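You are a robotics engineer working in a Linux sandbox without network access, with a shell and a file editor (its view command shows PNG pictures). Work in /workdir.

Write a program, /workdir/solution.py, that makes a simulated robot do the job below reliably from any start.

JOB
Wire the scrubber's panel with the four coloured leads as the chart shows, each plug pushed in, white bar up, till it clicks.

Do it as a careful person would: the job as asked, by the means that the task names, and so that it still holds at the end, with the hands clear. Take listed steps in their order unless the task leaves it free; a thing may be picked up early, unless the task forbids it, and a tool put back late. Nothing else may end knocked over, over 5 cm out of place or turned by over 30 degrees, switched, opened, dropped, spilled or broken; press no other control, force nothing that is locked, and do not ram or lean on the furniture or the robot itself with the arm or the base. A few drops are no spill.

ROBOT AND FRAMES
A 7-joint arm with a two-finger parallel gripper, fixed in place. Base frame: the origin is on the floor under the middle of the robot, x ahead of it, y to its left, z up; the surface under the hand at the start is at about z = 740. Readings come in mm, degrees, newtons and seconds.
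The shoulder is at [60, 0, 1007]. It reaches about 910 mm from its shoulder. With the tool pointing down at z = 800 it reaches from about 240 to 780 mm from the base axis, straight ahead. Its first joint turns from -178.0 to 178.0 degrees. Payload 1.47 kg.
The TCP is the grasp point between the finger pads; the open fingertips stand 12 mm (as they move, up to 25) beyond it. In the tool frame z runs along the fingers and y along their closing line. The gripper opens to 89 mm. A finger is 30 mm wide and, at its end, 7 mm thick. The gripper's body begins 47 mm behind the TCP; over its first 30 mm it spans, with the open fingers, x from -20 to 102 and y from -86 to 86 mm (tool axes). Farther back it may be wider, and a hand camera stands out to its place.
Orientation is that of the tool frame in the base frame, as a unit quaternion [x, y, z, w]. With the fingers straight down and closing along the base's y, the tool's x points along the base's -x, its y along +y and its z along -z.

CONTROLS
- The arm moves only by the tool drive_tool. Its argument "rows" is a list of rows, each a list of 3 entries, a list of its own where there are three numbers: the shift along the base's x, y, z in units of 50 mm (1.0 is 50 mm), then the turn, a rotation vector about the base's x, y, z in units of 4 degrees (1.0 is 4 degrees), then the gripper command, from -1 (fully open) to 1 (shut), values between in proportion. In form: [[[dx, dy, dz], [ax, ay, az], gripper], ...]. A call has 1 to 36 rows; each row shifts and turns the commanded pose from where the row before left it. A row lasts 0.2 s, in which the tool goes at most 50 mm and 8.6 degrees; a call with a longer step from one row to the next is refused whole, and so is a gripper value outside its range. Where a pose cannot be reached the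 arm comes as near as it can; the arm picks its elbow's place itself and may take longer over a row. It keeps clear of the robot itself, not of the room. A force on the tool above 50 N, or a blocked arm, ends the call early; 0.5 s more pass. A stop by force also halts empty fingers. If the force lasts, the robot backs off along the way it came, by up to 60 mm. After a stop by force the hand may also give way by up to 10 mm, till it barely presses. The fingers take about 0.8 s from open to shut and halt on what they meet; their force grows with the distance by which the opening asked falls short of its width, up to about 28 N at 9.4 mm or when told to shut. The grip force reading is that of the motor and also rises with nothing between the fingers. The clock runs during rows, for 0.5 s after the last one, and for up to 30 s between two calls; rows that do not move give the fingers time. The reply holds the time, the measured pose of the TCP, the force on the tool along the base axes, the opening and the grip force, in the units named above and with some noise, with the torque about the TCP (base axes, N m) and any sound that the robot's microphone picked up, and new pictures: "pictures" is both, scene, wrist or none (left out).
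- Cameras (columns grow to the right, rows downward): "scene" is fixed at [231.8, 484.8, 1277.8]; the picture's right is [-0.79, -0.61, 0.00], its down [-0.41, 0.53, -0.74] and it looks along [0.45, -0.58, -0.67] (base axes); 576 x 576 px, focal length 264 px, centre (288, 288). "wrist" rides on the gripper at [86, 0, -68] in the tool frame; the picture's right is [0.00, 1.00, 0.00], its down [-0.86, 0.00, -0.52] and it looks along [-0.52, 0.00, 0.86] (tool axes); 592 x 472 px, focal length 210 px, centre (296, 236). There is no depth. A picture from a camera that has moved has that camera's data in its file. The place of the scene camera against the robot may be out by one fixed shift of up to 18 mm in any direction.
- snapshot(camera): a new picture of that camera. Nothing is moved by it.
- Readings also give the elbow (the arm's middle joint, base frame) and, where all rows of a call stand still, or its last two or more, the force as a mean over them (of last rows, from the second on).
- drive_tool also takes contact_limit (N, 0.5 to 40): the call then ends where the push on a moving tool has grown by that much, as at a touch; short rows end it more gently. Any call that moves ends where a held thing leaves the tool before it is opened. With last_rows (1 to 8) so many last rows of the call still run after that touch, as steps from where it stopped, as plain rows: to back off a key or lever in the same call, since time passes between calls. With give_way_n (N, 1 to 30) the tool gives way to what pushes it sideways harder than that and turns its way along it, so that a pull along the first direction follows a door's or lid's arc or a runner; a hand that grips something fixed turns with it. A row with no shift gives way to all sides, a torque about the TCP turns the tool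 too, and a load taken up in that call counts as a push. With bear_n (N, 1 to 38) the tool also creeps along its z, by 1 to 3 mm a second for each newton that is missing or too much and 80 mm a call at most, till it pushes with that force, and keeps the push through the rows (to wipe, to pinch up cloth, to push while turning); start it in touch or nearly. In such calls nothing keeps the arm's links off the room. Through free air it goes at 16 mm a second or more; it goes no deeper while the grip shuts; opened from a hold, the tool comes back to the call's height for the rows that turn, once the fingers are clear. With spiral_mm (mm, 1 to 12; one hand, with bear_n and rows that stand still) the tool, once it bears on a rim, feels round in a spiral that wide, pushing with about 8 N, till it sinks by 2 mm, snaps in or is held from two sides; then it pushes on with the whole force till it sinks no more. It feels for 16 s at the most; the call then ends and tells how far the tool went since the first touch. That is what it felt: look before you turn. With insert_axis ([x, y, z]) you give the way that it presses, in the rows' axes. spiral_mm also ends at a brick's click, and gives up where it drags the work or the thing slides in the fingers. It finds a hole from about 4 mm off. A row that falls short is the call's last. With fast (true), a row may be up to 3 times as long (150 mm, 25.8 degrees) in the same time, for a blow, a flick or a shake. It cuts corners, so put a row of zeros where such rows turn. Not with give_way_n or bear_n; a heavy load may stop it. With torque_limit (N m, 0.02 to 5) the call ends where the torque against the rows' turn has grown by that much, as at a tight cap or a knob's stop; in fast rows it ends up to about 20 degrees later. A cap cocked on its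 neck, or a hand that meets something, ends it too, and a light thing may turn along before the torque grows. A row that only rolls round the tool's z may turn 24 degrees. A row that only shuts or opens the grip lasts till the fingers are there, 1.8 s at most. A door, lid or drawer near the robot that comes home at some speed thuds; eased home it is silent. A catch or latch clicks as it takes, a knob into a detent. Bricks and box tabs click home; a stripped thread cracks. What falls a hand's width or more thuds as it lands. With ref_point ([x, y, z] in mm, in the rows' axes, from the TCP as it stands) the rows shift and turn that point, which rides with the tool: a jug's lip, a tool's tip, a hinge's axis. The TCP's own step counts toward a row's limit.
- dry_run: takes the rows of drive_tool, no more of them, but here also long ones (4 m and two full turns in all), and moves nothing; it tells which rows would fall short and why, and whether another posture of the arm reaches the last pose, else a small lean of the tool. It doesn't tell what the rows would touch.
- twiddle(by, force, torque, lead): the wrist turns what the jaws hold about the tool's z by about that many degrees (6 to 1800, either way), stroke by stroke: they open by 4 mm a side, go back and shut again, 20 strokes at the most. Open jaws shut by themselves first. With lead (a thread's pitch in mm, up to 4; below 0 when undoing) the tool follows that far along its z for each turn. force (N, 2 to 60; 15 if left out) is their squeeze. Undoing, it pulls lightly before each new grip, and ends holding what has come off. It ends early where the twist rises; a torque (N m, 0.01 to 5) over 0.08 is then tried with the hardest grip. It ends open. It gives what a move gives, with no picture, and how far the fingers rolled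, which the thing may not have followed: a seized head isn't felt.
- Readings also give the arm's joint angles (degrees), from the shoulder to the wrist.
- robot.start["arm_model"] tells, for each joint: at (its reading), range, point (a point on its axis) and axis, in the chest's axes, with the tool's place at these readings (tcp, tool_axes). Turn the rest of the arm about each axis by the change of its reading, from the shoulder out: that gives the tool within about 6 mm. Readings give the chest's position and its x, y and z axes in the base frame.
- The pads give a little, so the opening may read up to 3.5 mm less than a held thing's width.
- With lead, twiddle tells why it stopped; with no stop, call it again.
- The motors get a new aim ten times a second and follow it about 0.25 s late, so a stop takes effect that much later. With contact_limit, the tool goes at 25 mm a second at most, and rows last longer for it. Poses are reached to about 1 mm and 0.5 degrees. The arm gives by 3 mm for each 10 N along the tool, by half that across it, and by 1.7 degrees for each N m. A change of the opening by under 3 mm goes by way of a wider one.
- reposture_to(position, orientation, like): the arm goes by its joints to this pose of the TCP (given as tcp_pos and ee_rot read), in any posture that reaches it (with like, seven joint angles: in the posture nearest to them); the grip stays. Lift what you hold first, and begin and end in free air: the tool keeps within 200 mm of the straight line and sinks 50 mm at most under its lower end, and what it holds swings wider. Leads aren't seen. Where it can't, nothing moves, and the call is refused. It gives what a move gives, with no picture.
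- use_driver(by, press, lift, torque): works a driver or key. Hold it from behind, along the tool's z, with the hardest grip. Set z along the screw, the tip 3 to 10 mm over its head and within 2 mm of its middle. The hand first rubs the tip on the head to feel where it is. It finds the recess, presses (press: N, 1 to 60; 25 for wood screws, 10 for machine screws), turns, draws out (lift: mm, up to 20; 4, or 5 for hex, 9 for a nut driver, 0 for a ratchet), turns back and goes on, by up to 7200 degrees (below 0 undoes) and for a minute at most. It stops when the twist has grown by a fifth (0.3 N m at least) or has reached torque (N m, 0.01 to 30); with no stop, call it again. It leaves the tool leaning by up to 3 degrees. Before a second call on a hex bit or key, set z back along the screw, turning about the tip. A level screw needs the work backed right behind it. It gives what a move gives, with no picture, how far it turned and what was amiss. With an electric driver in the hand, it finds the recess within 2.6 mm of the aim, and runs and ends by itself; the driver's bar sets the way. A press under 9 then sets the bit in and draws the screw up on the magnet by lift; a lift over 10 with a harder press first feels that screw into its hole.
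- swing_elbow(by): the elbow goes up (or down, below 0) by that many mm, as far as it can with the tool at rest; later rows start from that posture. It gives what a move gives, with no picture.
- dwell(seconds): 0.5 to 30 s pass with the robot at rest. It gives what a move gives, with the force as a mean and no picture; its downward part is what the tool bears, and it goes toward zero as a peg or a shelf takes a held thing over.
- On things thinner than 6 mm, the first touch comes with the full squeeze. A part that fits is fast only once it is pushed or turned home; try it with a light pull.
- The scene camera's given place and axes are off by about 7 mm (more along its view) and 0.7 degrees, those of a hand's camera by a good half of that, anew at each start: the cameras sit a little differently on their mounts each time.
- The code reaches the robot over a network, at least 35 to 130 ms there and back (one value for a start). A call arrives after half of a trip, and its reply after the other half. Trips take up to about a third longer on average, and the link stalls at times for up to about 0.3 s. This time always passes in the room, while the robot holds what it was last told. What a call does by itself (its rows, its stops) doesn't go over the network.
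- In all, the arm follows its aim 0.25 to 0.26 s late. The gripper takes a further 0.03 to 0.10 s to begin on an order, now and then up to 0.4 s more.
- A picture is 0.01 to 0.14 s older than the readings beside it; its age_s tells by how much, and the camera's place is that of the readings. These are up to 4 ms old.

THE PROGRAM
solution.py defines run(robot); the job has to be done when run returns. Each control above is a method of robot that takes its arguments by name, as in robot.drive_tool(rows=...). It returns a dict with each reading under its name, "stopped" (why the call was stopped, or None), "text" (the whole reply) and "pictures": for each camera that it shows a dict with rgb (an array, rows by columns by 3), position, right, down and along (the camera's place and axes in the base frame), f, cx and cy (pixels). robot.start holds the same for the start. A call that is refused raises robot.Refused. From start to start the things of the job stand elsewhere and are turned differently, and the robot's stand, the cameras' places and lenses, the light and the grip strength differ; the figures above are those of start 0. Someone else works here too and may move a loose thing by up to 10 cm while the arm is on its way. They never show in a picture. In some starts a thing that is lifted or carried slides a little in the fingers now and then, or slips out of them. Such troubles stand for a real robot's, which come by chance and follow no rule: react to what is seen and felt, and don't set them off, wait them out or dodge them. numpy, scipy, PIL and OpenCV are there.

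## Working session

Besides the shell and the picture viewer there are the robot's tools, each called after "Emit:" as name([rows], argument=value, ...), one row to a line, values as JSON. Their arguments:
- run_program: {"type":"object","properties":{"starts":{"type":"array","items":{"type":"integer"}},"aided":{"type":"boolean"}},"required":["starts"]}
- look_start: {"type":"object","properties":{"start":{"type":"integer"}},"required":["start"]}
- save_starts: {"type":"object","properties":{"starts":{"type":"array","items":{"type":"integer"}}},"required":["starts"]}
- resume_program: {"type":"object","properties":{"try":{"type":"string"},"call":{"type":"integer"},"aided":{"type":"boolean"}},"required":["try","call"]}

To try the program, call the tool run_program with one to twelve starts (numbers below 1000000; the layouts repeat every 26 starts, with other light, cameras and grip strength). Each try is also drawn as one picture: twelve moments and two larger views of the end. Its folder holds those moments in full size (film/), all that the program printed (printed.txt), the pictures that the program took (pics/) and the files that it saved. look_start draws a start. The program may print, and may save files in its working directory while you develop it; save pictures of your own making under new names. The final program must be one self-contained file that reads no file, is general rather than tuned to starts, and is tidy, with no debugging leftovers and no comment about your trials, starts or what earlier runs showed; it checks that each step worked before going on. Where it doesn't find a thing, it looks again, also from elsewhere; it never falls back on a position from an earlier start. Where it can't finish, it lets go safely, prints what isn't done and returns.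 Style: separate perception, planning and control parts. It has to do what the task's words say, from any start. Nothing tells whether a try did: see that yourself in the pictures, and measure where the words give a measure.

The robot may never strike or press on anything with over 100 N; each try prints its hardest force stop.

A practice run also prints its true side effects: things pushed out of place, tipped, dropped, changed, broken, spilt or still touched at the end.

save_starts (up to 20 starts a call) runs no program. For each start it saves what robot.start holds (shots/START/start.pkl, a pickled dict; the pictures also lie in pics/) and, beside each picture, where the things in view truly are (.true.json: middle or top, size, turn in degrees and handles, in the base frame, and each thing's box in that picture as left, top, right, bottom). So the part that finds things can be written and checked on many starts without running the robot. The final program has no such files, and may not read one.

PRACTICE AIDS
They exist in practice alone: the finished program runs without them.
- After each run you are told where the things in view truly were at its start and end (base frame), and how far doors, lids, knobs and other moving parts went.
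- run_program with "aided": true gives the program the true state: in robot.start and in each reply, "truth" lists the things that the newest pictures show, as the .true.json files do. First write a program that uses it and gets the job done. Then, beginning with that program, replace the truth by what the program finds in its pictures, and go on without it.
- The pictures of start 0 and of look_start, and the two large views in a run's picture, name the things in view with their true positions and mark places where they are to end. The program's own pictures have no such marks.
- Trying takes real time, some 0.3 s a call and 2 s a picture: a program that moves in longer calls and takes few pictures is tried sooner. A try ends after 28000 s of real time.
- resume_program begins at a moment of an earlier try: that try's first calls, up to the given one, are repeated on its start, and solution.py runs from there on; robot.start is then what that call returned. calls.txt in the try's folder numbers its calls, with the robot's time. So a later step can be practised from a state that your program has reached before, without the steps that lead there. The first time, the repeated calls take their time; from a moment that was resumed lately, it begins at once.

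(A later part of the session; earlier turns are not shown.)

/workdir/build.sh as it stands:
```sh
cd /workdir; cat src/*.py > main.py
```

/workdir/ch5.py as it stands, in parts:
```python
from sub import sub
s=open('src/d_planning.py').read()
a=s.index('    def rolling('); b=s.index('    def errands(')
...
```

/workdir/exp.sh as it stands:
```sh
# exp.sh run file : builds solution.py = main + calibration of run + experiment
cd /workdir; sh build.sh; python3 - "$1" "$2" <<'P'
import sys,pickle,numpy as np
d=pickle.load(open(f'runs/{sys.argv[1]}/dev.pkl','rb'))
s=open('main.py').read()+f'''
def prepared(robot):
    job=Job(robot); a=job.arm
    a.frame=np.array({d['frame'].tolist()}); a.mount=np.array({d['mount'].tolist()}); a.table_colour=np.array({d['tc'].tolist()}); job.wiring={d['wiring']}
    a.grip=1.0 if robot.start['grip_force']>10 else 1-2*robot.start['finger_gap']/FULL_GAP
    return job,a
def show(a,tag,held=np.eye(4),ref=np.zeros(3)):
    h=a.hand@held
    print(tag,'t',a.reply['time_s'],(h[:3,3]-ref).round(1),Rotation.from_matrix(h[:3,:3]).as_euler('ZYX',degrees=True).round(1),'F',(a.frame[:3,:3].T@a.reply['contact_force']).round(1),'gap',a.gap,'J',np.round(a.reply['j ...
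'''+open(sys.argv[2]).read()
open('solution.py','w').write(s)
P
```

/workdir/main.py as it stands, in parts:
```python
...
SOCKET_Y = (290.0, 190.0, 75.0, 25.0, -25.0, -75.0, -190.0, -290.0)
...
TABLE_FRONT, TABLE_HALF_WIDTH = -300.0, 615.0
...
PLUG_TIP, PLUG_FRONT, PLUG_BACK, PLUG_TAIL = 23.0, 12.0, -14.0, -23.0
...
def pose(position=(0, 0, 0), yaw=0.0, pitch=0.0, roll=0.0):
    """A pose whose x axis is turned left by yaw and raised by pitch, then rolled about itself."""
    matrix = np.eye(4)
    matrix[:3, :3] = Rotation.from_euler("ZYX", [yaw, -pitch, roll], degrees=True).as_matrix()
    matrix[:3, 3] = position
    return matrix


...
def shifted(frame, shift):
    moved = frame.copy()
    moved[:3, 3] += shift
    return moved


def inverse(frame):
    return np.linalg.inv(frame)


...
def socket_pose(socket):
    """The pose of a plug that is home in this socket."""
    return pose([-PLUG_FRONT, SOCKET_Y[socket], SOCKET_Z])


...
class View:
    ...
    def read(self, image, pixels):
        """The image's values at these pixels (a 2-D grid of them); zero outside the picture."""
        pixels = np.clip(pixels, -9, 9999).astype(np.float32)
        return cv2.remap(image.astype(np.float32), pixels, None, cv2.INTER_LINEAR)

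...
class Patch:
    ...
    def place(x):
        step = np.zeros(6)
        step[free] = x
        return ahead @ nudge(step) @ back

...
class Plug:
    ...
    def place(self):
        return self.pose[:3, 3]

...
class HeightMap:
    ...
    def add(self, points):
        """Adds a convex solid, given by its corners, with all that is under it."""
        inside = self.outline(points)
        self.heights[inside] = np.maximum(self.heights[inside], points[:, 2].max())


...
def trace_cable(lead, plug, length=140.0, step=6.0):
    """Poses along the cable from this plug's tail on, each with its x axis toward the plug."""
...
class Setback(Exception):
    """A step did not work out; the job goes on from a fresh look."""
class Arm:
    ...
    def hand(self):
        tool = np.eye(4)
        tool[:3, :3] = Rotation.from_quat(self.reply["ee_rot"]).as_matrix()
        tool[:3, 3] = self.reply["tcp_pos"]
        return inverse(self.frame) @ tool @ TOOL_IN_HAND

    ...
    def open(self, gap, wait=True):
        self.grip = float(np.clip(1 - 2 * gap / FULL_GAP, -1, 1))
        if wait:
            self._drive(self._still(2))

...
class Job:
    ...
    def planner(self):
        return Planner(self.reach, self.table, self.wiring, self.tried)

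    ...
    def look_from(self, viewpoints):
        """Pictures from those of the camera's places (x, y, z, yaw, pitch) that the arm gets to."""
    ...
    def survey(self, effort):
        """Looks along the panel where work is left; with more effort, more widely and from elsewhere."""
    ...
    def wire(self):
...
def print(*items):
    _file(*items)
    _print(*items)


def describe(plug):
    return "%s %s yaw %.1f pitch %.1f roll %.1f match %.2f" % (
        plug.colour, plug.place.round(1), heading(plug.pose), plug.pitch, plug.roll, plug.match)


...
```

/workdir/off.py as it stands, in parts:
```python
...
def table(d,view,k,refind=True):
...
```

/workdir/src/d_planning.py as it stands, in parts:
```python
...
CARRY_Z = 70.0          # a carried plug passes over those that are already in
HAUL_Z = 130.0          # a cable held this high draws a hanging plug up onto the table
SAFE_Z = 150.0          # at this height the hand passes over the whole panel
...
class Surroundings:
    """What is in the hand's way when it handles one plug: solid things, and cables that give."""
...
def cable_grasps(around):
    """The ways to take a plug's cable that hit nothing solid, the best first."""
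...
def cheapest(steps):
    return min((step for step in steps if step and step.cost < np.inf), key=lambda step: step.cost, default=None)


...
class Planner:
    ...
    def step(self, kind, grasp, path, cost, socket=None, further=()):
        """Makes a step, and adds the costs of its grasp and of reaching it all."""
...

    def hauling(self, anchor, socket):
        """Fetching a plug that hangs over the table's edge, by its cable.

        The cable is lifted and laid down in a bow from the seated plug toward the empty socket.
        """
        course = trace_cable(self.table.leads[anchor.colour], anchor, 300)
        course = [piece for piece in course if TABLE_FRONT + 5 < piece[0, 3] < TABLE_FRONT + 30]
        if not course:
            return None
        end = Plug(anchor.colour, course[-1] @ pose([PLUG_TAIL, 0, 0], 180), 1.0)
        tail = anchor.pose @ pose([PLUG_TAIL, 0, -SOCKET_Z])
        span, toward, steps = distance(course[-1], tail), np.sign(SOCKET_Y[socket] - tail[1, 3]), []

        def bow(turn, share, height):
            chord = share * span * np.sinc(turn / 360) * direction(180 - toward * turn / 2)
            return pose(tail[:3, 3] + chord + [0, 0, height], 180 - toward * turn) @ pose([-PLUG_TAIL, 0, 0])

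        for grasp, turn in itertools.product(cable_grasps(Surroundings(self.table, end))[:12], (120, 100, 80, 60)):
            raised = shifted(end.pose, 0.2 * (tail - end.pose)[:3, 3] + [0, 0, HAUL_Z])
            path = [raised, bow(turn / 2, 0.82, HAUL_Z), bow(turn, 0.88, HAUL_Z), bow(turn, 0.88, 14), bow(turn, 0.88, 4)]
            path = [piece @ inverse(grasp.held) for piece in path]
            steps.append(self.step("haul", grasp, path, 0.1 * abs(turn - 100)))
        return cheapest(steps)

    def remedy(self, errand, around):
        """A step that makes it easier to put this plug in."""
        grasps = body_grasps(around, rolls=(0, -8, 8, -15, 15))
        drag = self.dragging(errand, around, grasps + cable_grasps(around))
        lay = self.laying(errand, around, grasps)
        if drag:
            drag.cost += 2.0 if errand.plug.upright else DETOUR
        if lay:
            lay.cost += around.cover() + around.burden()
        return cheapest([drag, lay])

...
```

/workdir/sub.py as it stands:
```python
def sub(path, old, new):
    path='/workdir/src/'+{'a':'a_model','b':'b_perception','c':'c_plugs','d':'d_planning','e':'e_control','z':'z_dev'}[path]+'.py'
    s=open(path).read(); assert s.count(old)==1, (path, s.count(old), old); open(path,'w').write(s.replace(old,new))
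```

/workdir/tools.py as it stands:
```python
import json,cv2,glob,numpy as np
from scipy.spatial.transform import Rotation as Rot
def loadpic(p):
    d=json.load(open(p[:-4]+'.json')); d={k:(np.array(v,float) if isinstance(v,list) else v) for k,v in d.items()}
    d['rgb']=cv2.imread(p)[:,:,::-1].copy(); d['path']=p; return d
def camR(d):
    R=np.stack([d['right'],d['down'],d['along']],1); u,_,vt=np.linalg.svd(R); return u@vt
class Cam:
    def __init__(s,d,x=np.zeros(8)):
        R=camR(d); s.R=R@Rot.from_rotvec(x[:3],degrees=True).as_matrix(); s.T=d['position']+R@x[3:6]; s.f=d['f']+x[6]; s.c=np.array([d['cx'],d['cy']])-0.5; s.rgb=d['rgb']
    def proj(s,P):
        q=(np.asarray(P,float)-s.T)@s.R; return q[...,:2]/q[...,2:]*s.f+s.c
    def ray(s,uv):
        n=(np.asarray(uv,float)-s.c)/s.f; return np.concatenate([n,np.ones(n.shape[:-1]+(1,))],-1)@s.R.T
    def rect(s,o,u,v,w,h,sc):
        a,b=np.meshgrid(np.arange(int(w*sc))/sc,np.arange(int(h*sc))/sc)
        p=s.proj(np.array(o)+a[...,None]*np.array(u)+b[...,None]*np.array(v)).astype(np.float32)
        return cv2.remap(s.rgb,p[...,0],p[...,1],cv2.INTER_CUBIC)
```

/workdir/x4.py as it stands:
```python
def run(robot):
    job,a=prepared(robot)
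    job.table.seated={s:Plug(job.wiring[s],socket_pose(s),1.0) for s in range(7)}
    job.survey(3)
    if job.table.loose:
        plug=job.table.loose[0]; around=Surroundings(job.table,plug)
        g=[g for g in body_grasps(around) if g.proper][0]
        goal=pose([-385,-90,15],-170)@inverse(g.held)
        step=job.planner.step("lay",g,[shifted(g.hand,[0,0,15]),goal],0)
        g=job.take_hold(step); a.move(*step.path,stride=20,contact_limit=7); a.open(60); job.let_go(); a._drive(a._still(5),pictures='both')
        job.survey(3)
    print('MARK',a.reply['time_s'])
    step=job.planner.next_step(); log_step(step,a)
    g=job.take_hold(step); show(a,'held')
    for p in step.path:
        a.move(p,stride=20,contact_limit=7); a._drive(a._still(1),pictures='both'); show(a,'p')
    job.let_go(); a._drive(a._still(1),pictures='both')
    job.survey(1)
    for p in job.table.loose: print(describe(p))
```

View /workdir/v/a.png

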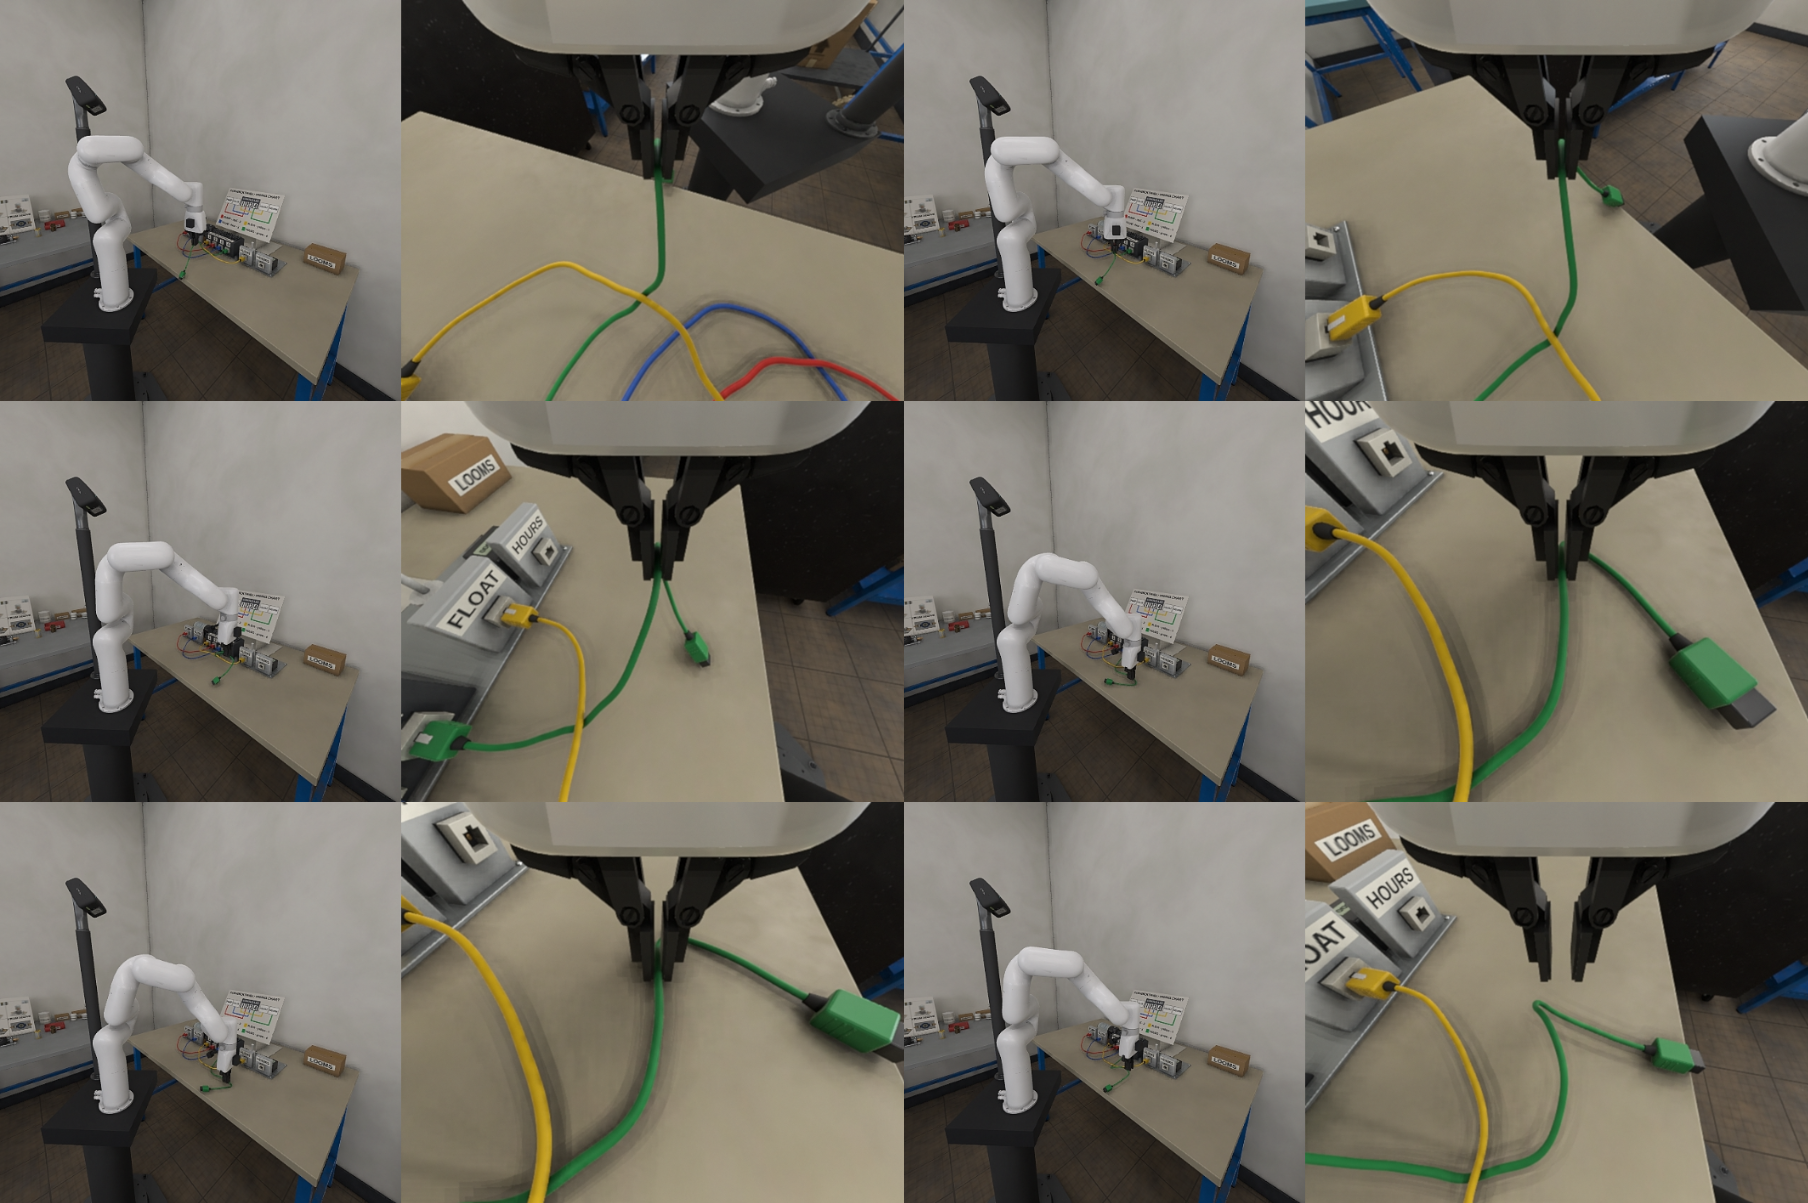

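```bash
cd /workdir && cat > e3.py <<'E'
from sub import sub
s=open('src/d_planning.py').read()
a=s.index('    def hauling(self'); b=s.index('    def remedy(self')
s=s[:a]+'''    def hauling(self, anchor, socket):
        """Fetching a plug that hangs over the table's edge, by the cable from its seated partner.

        The plug is lifted and lands before its socket; the hand draws back as it lays the cable down.
        """
        course = trace_cable(self.table.leads[anchor.colour], anchor, 300)
        course = [piece for piece in course if TABLE_FRONT + 5 < piece[0, 3] < TABLE_FRONT + 30]
        if not course:
            return None
        end = Plug(anchor.colour, course[-1] @ pose([PLUG_TAIL, 0, 0], 180), 1.0)
        raised = shifted(end.pose, 0.3 * (anchor.place - end.place) * [1, 1, 0] + [0, 0, HAUL_Z - end.place[2]])
        toward, steps = np.sign(SOCKET_Y[socket] - anchor.place[1]), []
        for grasp, turn in itertools.product(cable_grasps(Surroundings(self.table, end))[:12], (100, 80, 60)):
            swing = ((-200, 105, HAUL_Z, turn / 2), (-100, 185, HAUL_Z, turn), (-215, 130, 14, turn), (-215, 130, 4, turn))
            path = [raised] + [pose([x, anchor.place[1] + toward * y, z], 180 - toward * yaw) for x, y, z, yaw in swing]
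            steps.append(self.step("haul", grasp, [piece @ inverse(grasp.held) for piece in path], 0.1 * (100 - turn)))
        return cheapest(steps)

'''+s[b:]
open('src/d_planning.py','w').write(s)
sub('d','''HAUL_Z = 130.0          # a cable held this high draws a hanging plug up onto the table''','''HAUL_Z = 165.0          # a cable held this high lifts a plug that hung over the table's edge clear''')
E
python3 e3.py; awk '$2>640 && $2<650' runs/018_start22/calls.txt; python3 - <<'E'
s=open('/workdir/x4.py').read()
s=s.replace("""    job.survey(1)
    for p in job.table.loose: print(describe(p))""","""    job.survey(1)
    for p in job.table.loose: print(describe(p))
    job.wire(); print(job.home)""")
open('/workdir/x4.py','w').write(s)
E
sh exp.sh 016_start22 x4.py
```

```text
327 640.2 s dry_run
328 642.2 s drive_tool
329 643.0 s drive_tool
330 643.1 s dry_run
331 645.2 s drive_tool
332 646.0 s drive_tool
```

Emit:
resume_program(try="018_start22", call=332)

```text
start 22: the program ran to its end; ended at 1251 s after 386 calls; force stops 0; side effects: none; picture: runs/019_start22/film.png
truly, at the start (base frame, mm): red lead middle [328.0, 281.0, 743.0]; red plug middle [324.0, 407.0, 748.0], turned -108.0 degrees; red plug middle [420.0, 368.0, 748.0], turned -110.0 degrees; blue lead middle [167.0, 442.0, 743.0]; blue plug middle [217.0, 558.0, 748.0], turned -137.0 degrees; blue plug middle [287.0, 482.0, 748.0], turned -133.0 degrees; yellow lead middle [547.0, 108.0, 743.0]; yellow plug middle [578.0, 231.0, 748.0], turned -134.0 degrees; yellow plug middle [660.0, 166.0, 748.0], turned -130.0 degrees; green lead middle [409.0, 182.0, 743.0]; green plug middle [450.0, 297.0, 748.0], turned -131.0 degrees; green plug middle [519.0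, 241.0, 748.0], turned -135.0 degrees
truly, at the end (base frame, mm): red lead middle [291.0, 440.0, 763.0]; red plug middle [450.0, 415.0, 780.0], turned 110.0 degrees; blue lead middle [337.0, 382.0, 759.0]; blue plug middle [486.0, 380.0, 780.0], turned -35.0 degrees; yellow lead middle [441.0, 289.0, 764.0]; yellow plug middle [415.0, 450.0, 780.0], turned -2.0 degrees; yellow plug middle [602.0, 263.0, 779.0], turned 67.0 degrees; green lead middle [526.0, 195.0, 759.0]; green plug middle [521.0, 344.0, 780.0], turned 76.0 degrees; green plug middle [673.0, 192.0, 781.0], turned -106.0 degrees
MARK 670.3
held t 687.0 [-276.8  -44.6   35.7] [-1.652e+02  2.000e-01 -1.000e-01] F [-0.1  0.3 -0.1] gap 4.0 J [-95, 8, 127, 161, -15, 25, -14]
p t 695.8 [-186.1  -49.3  186.6] [-164.9   -0.2    0. ] F [-0.   0.7 -0.8] gap 4.0 J [-95, 15, 134, 135, -13, 56, -13]
p t 701.4 [-174.  -149.9  190.9] [-130.2   -0.     0.2] F [-0.4 -0.1 -0.4] gap 4.0 J [-91, 8, 116, 127, -9, 57, -64]
p t 706.8 [-105.7 -217.4  188.8] [-80.1   0.   -0.3] F [ 0.4 -0.1 -0.4] gap 4.0 J [-111, -22, 124, 106, 20, 63, -139]
p t 716.3 [-223.5 -165.    38. ] [-79.6  -0.3   0.1] F [-0.1 -0.2  0.5] gap 4.0 J [-104, -14, 126, 143, 23, 30, -143]
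p t 718.3 [-222.  -164.1   29.7] [-80.1   0.4   0.2] F [0.5 0.4 0.1] gap 4.0 J [-107, -16, 129, 142, 27, 30, -146]
green [ -96.9 -236.4    9.1] yaw -3.3 pitch 0.0 roll 0.0 match 0.85
Setback with a green plug: the plug is not home
Setback with a green plug: the plug is not home
Setback with a green plug: the plug is not home
Setback with a green plug: the plug is not home
No picture from there: out of reach
No picture from there: out of reach
{0, 1, 2, 3, 4, 5, 6}
```

```bash
cd /workdir && cut -c1-140 runs/019_start22/log.txt | sed -n '28,135p'
```

```text
      socket 5 [-1.1  0.4 -0.1] 0.3 match 0.93 2
      socket 6 [-1.5  0.5 -0.6] 1.3 match 0.86 2
SURVEY 2 views 15 to 17 t 762.6 seated [0, 1, 2, 3, 4, 5, 6] home []
   plug green [ -96.8 -236.7    8.7] yaw -5.1 pitch 0.0 roll 0.0 match 0.87
      option green 7 regret 0.0 cover 0.0 burden 0.0 0.5
STEP insert green body -> 7 side 1 gap 36.0 cost 0.0/0.5 hand [-102. -236.   26.] [-5.  0.  0.] to [ -38. -290.   58.] t 762.6
   wind wrist 1 was -1 [-42, 48, 64, 84, -43, 76, -171]
   close green [ -96.8 -236.7    8.7] yaw -4.6 pitch 0.0 roll 0.0 match 0.89
   down [ 2.3 -1.4 -1.2]
   gap 22.1 22.2 held [  6.4   0.  -17.4] [7, 30, 12, 112, -10, 38, 164]
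   in hand: off [ 2.2 -1.3 -0.7] pitch -3.1
   at [-17.6   0.4   0.9] held [  7.   -1.2 -16.7]
      t 799.0  heard None stop stopped in row 8: the force on the tool changed by as much as was asked; the commanded pos [1.2, -0.1, 1.8]
   touched [-10.1   0.1   1.1]
      t 803.2  heard snap stop stopped in row 4: it sank and bears again, or is held from two sides; the commanded pose i [1.1, -0.9, 0.2]
   pushed [-0.7  0.2  1.6] snap 1 [11, 47, 10, 77, -10, 60, 158]
   wind wrist 1 was 1 [126, 47, -97, 123, 50, 73, 142]
      socket 0 [-1.1 -0.  -0.2] 0.3 match 0.88 2
      socket 1 [-0.5 -0.  -0.7] 2.1 match 0.9 1
      socket 2 [-1.8 -0.2  0.5] -1.6 match 0.87 2
      socket 3 [-1.3  0.   0.3] -0.9 match 0.91 2
      socket 4 [-1.3 -0.1  0.5] -1.1 match 0.91 2
      socket 5 [-1.4 -0.2  0.1] -0.1 match 0.92 2
      socket 6 [-1.3  0.4 -0.6] 2.0 match 0.86 1
      socket 7 [-1.6 -0.   1.1] -3.4 match 0.91 2
SURVEY 3 views 20 to 24 t 829.8 seated [0, 1, 2, 3, 4, 5, 6, 7] home []
STEP press red boot -> 0 side -1 gap 13.0 cost 0.4/0.9 hand [-52. 290.  65.] [ 0. -4.  0.] to [-43. 290.  65.] t 829.8
   wind wrist -1 was 1 [138, 38, -73, 104, 40, 68, 175]
   down [-0.8  0.5 -0.2]
      t 854.5  heard None stop stopped in row 20: the force on the tool changed by as much as was asked; the commanded po [-1.6, -2.9, 1.9]
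   pressed short by 1.9 [80, 36, -9, 96, 5, 45, -155]
STEP press blue boot -> 1 side 1 gap 13.0 cost 0.4/0.4 hand [-52. 190.  65.] [ 0. -4.  0.] to [-43. 190.  65.] t 856.9
   wind wrist 1 was -1 [81, 30, -8, 100, 3, 48, -154]
   down [0.7 2.2 1.5]
      t 879.5  heard None stop stopped in row 20: the force on the tool changed by as much as was asked; the commanded po [0.2, -0.6, 0.1]
   pressed short by 1.6 [-66, -48, 120, 104, 50, 56, 168]
STEP press yellow boot -> 2 side 1 gap 13.0 cost 0.4/0.4 hand [-52.  75.  65.] [ 0. -4.  0.] to [-43.  75.  65.] t 881.9
   down [2.  0.8 0.6]
      t 893.4  heard None stop stopped in row 19: the force on the tool changed by as much as was asked; the commanded po [-0.1, -0.5, 0.0]
   pressed short by 2.0 [-72, -47, 116, 111, 53, 54, 153]
STEP press red boot -> 3 side 1 gap 13.0 cost 0.4/0.4 hand [-52.  25.  65.] [ 0. -4.  0.] to [-43.  25.  65.] t 895.8
   down [-0.5  0.1 -2.8]
      t 906.8  heard None stop stopped in row 19: the force on the tool changed by as much as was asked; the commanded po [-1.4, -1.2, -0.2]
   pressed short by 1.7 [-77, -46, 116, 112, 53, 53, 147]
STEP press blue boot -> 4 side 1 gap 13.0 cost 0.4/0.4 hand [-52. -25.  65.] [ 0. -4.  0.] to [-43. -25.  65.] t 909.1
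   down [-0.1  1.4 -1.3]
      t 920.4  heard None stop stopped in row 20: the force on the tool changed by as much as was asked; the commanded po [-2.3, -0.8, -1.3]
   pressed short by 1.6 [-84, -45, 117, 112, 53, 53, 142]
STEP press green boot -> 5 side 1 gap 13.0 cost 0.4/0.4 hand [-52. -75.  65.] [ 0. -4.  0.] to [-43. -75.  65.] t 922.8
   down [ 0.6 -1.8 -0.6]
      t 934.4  heard None stop stopped in row 21: the force on the tool changed by as much as was asked; the commanded po [-1.2, -2.7, 0.3]
   pressed short by 1.7 [-90, -46, 117, 110, 53, 54, 137]
STEP press yellow boot -> 6 side 1 gap 13.0 cost 0.4/0.4 hand [ -52. -190.   65.] [ 0. -4.  0.] to [ -43. -190.   65.] t 936.9
   down [-0.   0.7  1.3]
      t 948.9  heard None stop stopped in row 21: the force on the tool changed by as much as was asked; the commanded po [-1.3, 0.1, 1.6]
   pressed short by 1.8 [-107, -50, 120, 102, 53, 58, 127]
STEP press green boot -> 7 side 1 gap 13.0 cost 0.4/0.4 hand [ -52. -290.   65.] [ 0. -4.  0.] to [ -43. -290.   65.] t 951.3
   down [1.  0.6 0.8]
   pressed short by 1.1 [-123, -55, 122, 90, 54, 62, 121]
Setback with a green plug: the plug is not home
      socket 0 [-1.2 -0.  -0.1] 0.2 match 0.89 2
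      socket 1 [-0.7  0.1 -0.9] 2.8 match 0.9 1
      socket 2 [-1.6 -0.2 -0. ] -0.3 match 0.88 2
      socket 3 [-1.3 -0.   0.1] -0.0 match 0.91 2
      socket 4 [-1.4 -0.2  0.2] -0.0 match 0.91 2
      socket 5 [-1.3 -0.2 -0.1] 0.5 match 0.92 2
      socket 6 [-1.5  0.1 -0.5] 1.6 match 0.87 1
      socket 7 [-1.4 -0.1  1.4] -4.3 match 0.9 2
SURVEY 4 views 25 to 29 t 978.0 seated [0, 1, 2, 3, 4, 5, 6, 7] home [0, 1, 2, 3, 4, 5, 6]
STEP press green boot -> 7 side 1 gap 13.0 cost 1.0/5.0 hand [ -54. -290.   66.] [  0. -10.   0.] to [ -45. -290.   66.] t 978.0
   down [-0.6  0.4 -0.1]
   pressed short by 0.9 [-121, -53, 122, 96, 59, 58, 115]
Setback with a green plug: the plug is not home
      socket 0 [-1.2 -0.  -0.2] 0.6 match 0.88 2
      socket 1 [-0.9  0.  -0.9] 3.0 match 0.9 1
      socket 2 [-2.  -0.1  0.3] -0.7 match 0.88 2
      socket 3 [-1.4  0.1  0.2] -0.1 match 0.9 2
      socket 4 [-1.2  0.1 -0. ] 0.3 match 0.91 2
      socket 5 [-1.   0.  -0.3] 0.9 match 0.93 2
      socket 6 [-1.5  0.2 -0.5] 1.6 match 0.87 1
      socket 7 [-1.6 -0.1  1.5] -4.7 match 0.9 2
SURVEY 5 views 30 to 34 t 1011.8 seated [0, 1, 2, 3, 4, 5, 6, 7] home [0, 1, 2, 3, 4, 5, 6]
STEP press green boot -> 7 side 1 gap 13.0 cost 1.6/9.6 hand [ -56. -290.   67.] [  0. -16.   0.] to [ -47. -290.   67.] t 1011.8
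   down [ 1.4  1.5 -0.2]
   pressed short by 1.1 [-121, -48, 124, 102, 65, 51, 109]
Setback with a green plug: the plug is not home
      socket 0 [-1.3  0.  -0. ] 0.0 match 0.88 2
      socket 1 [-0.8  0.2 -0.8] 2.7 match 0.91 1
      socket 2 [-1.4 -0.2  0. ] -0.1 match 0.88 2
      socket 3 [-1.4  0.1  0.1] 0.0 match 0.9 2
      socket 4 [-1.4 -0.2  0.2] -0.1 match 0.91 2
      socket 5 [-1.5 -0.1 -0.3] 0.7 match 0.93 2
      socket 6 [-1.7  0.2 -0.3] 0.8 match 0.87 1
      socket 7 [-1.7 -0.1  1.4] -4.4 match 0.91 2
SURVEY 6 views 35 to 39 t 1048.0 seated [0, 1, 2, 3, 4, 5, 6, 7] home [0, 1, 2, 3, 4, 5, 6]
STEP press green boot -> 7 side 1 gap 13.0 cost 2.2/14.2 hand [ -58. -290.   68.] [  0. -22.   0.] to [ -49. -290.   68.] t 1048.0
   down [ 0.3  1.4 -1.7]
   pressed short by 1.1 [-121, -45, 127, 106, 71, 45, 102]
Setback with a green plug: the plug is not home
      socket 0 [-1.2 -0.2 -0.1] 0.2 match 0.89 2
      socket 1 [-0.7  0.  -0.8] 2.5 match 0.91 1
      socket 2 [-1.8 -0.2  0.1] -0.5 match 0.88 2
      socket 3 [-1.8  0.2  0.2] -0.5 match 0.88 2
      socket 4 [-1.1 -0.1 -0.1] 0.5 match 0.91 2
      socket 5 [-1.2 -0.1 -0.3] 0.9 match 0.93 2
      socket 6 [-1.5  0.2 -0.3] 1.1 match 0.87 1
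      socket 7 [-1.5  0.1  0.8] -2.4 match 0.91 2
SURVEY 7 views 40 to 44 t 1083.7 seated [0, 1, 2, 3, 4, 5, 6, 7] home [0, 1, 2, 3, 4, 5, 6]
```

```bash
cd /workdir && grep -B6 -A3 "red plug: out of reach" runs/016_start16/log.txt | cut -c1-170; grep -n "^panel" runs/016_start16/log.txt | tail -1; grep -B22 -A12 "held thing left" runs/016_start40/log.txt | grep -v "socket\|option" | cut -c1-170
```

```text
      option red 0 regret 0.3 cover 0.0 burden 0.0 0.5
      option yellow 6 regret 1.3 cover 0.0 burden 0.0 1.7
      option green 5 regret 0.0 cover 54.4 burden 0.0 115.3
      option blue 1 regret 2.5 cover 0.0 burden 0.0 0.0
STEP insert red body -> 0 side -1 gap 36.0 cost 0.0/0.8 hand [-94. 138.  26.] [25.  0.  0.] to [-38. 290.  59.] t 421.5
   wind wrist -1 was 1 [-156, -56, 127, 56, 64, 74, 113]
Setback with a red plug: out of reach
      socket 2 [-1.7 -0.4  0.3] -3.0 match 0.86 2
      socket 3 [-1.9  0.3  0.3] -3.0 match 0.86 2
      socket 4 [-2.   0.   0.2] -2.2 match 0.88 2
4:panel [511.76 370.4  739.92] 44.95 mount [-0.89 -0.4  -5.04] [-0.04 -0.46  0.45] agreement 0.92
      t 177.4  heard snap stop stopped in row 4: it sank and bears again, or is held from two sides; the commanded pose i [-1.1, 0.6, 0.7]
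   pushed [-2.2  0.4  1.3] snap 1 [-19, 66, -53, 61, 54, 71, 113]
SURVEY 2 views 22 to 27 t 196.5 seated [3, 7] home []
   plug red [-39.1 107.7   8.3] yaw -2.1 pitch 0.0 roll 0.0 match 0.86
   plug yellow [-135.  -191.     8.4] yaw -15.3 pitch 0.0 roll 0.0 match 0.86
   plug yellow [-163.4 -290.8    8.5] yaw -15.5 pitch 0.0 roll 0.0 match 0.84
   plug green [-80.7 -79.7   8.3] yaw 46.1 pitch 0.0 roll 0.0 match 0.87
   plug blue [ 18.7 390.9   8.1] yaw -22.5 pitch 0.0 roll 0.0 match 0.89
   plug blue [-21.7 295.2   8.4] yaw -22.1 pitch 0.0 roll 0.0 match 0.80
STEP insert blue body -> 4 side -1 gap 36.0 cost 0.8/1.9 hand [-30. 298.  28.] [-22.  -8.   0.] to [-42. -25.  61.] t 196.5
   wind wrist -1 was 1 [89, 50, -83, 103, 52, 77, 167]
   close blue [-22.  295.3   8.4] yaw -22.5 pitch 0.0 roll 0.0 match 0.75
   down [0.3 0.3 1.4]
   gap 21.9 27.7 held [  6.4   0.  -20.5] [22, 21, -9, 129, -4, 24, -141]
      t 233.9  heard None stop stopped in row 6: the held thing left the tool; the commanded pose is now the measured one [0.8, 0.2, -0.1]
Setback with a blue plug: the arm was stopped: stopped in row 6: the held thing left the tool; the commanded pose is now the measured one
SURVEY 3 views 29 to 34 t 255.7 seated [3, 7] home []
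   plug red [-39.3 107.9   8.3] yaw -2.1 pitch 0.0 roll 0.0 match 0.86
   plug yellow [-135.1 -190.9    8.5] yaw -15.5 pitch 0.0 roll 0.0 match 0.85
   plug yellow [-163.8 -290.     9.5] yaw -15.4 pitch 0.0 roll 0.0 match 0.82
   plug green [-80.8 -79.6   8.3] yaw 46.3 pitch 0.0 roll 0.0 match 0.88
   plug blue [ 18.8 391.1   8.1] yaw -22.2 pitch 0.0 roll 0.0 match 0.91
   plug blue [-31.3 285.    8. ] yaw -25.6 pitch 0.0 roll 0.0 match 0.86
```

```bash
cd /workdir && cat > e4.py <<'E'
from sub import sub
sub('e','''        self.home = set()       # the sockets whose plugs were felt to be home since a lead last moved''','''        self.home = set()       # the sockets whose plugs clicked, or were felt to be home''')
sub('e','''        self.arm.pops = 0
        views = self.look_from(viewpoints)''','''        if self.arm.pops:
            self.home, self.arm.pops = set(), 0
        views = self.look_from(viewpoints)''')
sub('e','''        self.home &= set(seated)
''','''        self.home &= {socket for socket, plug in seated.items() if plug.place[0] > -PLUG_FRONT - 4}
''')
sub('e','''        self.table.seated[step.socket] = replace(grasp.plug, pose=socket_pose(step.socket))
''','''        self.note_home(step)
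''')
sub('e','''    def note_moved(self, plug, place):''','''    def note_home(self, step):
        self.table.seated[step.socket] = replace(step.grasp.plug, pose=socket_pose(step.socket))
        self.home.add(step.socket)

    def note_moved(self, plug, place):''')
sub('e','''        short, resisted = (step.path[-1] - arm.hand)[0, 3], arm.reply["stopped"]
''','''        short = (step.path[-1] - arm.hand)[0, 3]
''')
sub('e','''        if not resisted or short > 3:
            raise Setback("the plug is not home")
        self.home.add(step.socket)
''','''        if abs(short) > 3.5:
            raise Setback("the plug is not home")
        self.note_home(step)
''')
sub('e','''        if step.kind != "press":
            self.home.clear()
''','')
sub('e','''            if step.socket is not None:
                self.tried.pop()''','''            if step.kind == "insert":
                self.tried.pop()''')
sub('e','''        Plugs that stand out are pressed home at once, and all of them once more at the end.
        """
        seated = self.table.seated
        missing = len(SOCKET_Y) - len(seated) - len(self.table.loose)
        due = [socket for socket in sorted(set(seated) - self.home, reverse=bool(self.arm.hand[1, 3] < 0))
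               if len(seated) == len(SOCKET_Y) or seated[socket].place[0] < -PLUG_FRONT - 3.5]
        steps = [step for step in map(self.planner.pressing, due) if step]
''','''        Plugs that stick in their sockets but may have come loose are pressed home first.
        """
        missing = len(SOCKET_Y) - len(self.table.seated) - len(self.table.loose)
        doubtful = sorted(set(self.table.seated) - self.home, reverse=bool(self.arm.hand[1, 3] < 0))
        steps = [step for step in map(self.planner.pressing, doubtful) if step]
''')
sub('e','''print(f"Not done: the plug in socket {name} was not felt to be home.")''','''print(f"Not done: the plug in socket {name} may not be home.")''')
E
python3 e4.py && sh build.sh && cp main.py solution.py && export OMP_NUM_THREADS=1 && python3 off.py 016_start22 6 | grep -v "was\|now"; python3 off.py 016_start18 4 7 | grep -v "was\|now";  python3 off.py 016_start25 7 10 | grep -v "was\|now"; python3 off.py 016_start40 8 9 10 11 12 | grep -v "was\|now"
```

```text
--- survey 6 seated [0, 1, 2, 3, 4, 5]
      option yellow 6 regret 10.2 cover 0.0 burden 0.0 0.6
      option green 7 regret 0.0 cover 0.0 burden 0.0 10.5
STEP insert green body -> 7 side 1 gap 27.0 cost 10.0/10.5 hand [ -86. -148.   31.] [-15.   0.   0.] to [ -38. -290.   64.] t 0
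times 3.7 0.5
--- survey 4 seated [1, 3, 4, 5]
      option red 0 regret 0.0 cover 0.0 burden 0.0 2.1
      option yellow 2 regret 1.3 cover 0.0 burden 0.0 None
      option yellow 6 regret 28.6 cover 0.0 burden 0.0 0.0
      option green 7 regret 0.0 cover 0.0 burden 0.0 None
STEP insert red body -> 0 side 1 gap 36.0 cost 2.1/2.1 hand [-100.  132.   28.] [18. -8.  0.] to [-42. 290.  61.] t 0
times 5.0 0.7
--- survey 7 seated [0, 1, 2, 3, 4, 5]
      option yellow 6 regret 0.0 cover 0.0 burden 0.0 0.0
      option green 7 regret 0.5 cover 0.0 burden 0.0 0.0
STEP insert yellow body -> 6 side 1 gap 36.0 cost 0.0/0.0 hand [-158. -199.   26.] [-65.   0.   0.] to [ -38. -190.   59.] t 0
times 5.8 0.5
--- survey 7 seated [0, 1, 2, 3, 5, 7]
      option yellow 6 regret 13.9 cover 0.0 burden 0.0 None
      option blue 4 regret 0.0 cover 16.8 burden 0.0 56.5
      remedy blue 4 ('drag', 'cable', 20.9)
STEP drag blue cable -> None side 1 gap 14.0 cost 15.1/22.5 hand [-81.  87.  27.] [-1.  0. 10.] to [-103.  127.   28.] t 0
times 3.6 3.3
--- survey 10 seated [0, 1, 2, 3, 5, 7]
      option yellow 6 regret 13.8 cover 0.0 burden 0.0 0.5
      option blue 4 regret 0.0 cover 16.8 burden 0.0 47.0
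      remedy blue 4 ('drag', 'cable', 12.0)
STEP insert yellow body -> 6 side 1 gap 36.0 cost 0.0/14.3 hand [ -57. -149.   27.] [-28.   0.   0.] to [ -39. -190.   58.] t 0
times 4.4 2.9
--- survey 8 seated [1, 2, 3, 4, 6, 7]
      option red 0 regret 4.3 cover 0.0 burden 8.9 None
      option green 5 regret 0.0 cover 24.8 burden 0.0 42.3
      remedy green 5 ('lay', 'body', 35.2)
      remedy red 0 ('drag', 'cable', 6.8)
STEP drag red cable -> None side 1 gap 22.0 cost 2.5/18.3 hand [-52. 121.  25.] [-12.   0.   0.] to [-95. 134.  26.] t 0
times 6.5 5.8
--- survey 9 seated [1, 2, 3, 4, 6, 7]
      option red 0 regret 3.3 cover 0.0 burden 10.3 0.8
      option green 5 regret 0.0 cover 38.4 burden 0.0 69.7
      remedy green 5 ('drag', 'body', 31.7)
STEP insert red body -> 0 side 1 gap 36.0 cost 0.8/14.3 hand [-53. 125.  28.] [-7. -8.  0.] to [-42. 290.  60.] t 0
times 5.6 3.5
--- survey 10 seated [0, 1, 2, 3, 4, 6, 7]
      option green 5 regret 0.0 cover 20.4 burden 0.0 23.8
      remedy green 5 ('drag', 'cable', 20.0)
STEP drag green cable -> None side 1 gap 22.0 cost 12.2/22.0 hand [-169. -107.   25.] [75.  0.  0.] to [-226. -156.   26.] t 0
times 3.5 2.5
--- survey 11 seated [0, 1, 2, 3, 4, 6, 7]
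      option green 5 regret 0.0 cover 16.8 burden 0.0 24.7
      remedy green 5 ('drag', 'cable', 18.7)
STEP drag green cable -> None side 1 gap 14.0 cost 11.0/21.2 hand [-169.  -95.   25.] [74.  0.  0.] to [-227. -143.   26.] t 0
times 2.1 3.1
--- survey 12 seated [0, 1, 2, 3, 4, 6, 7]
      option green 5 regret 0.0 cover 12.0 burden 0.0 15.3
      remedy green 5 ('drag', 'body', 8.9)
STEP drag green body -> None side -1 gap 36.0 cost 3.3/15.3 hand [-73. -61.  51.] [178.  13.   7.] to [ -75. -106.   38.] t 0
times 2.8 3.2
```

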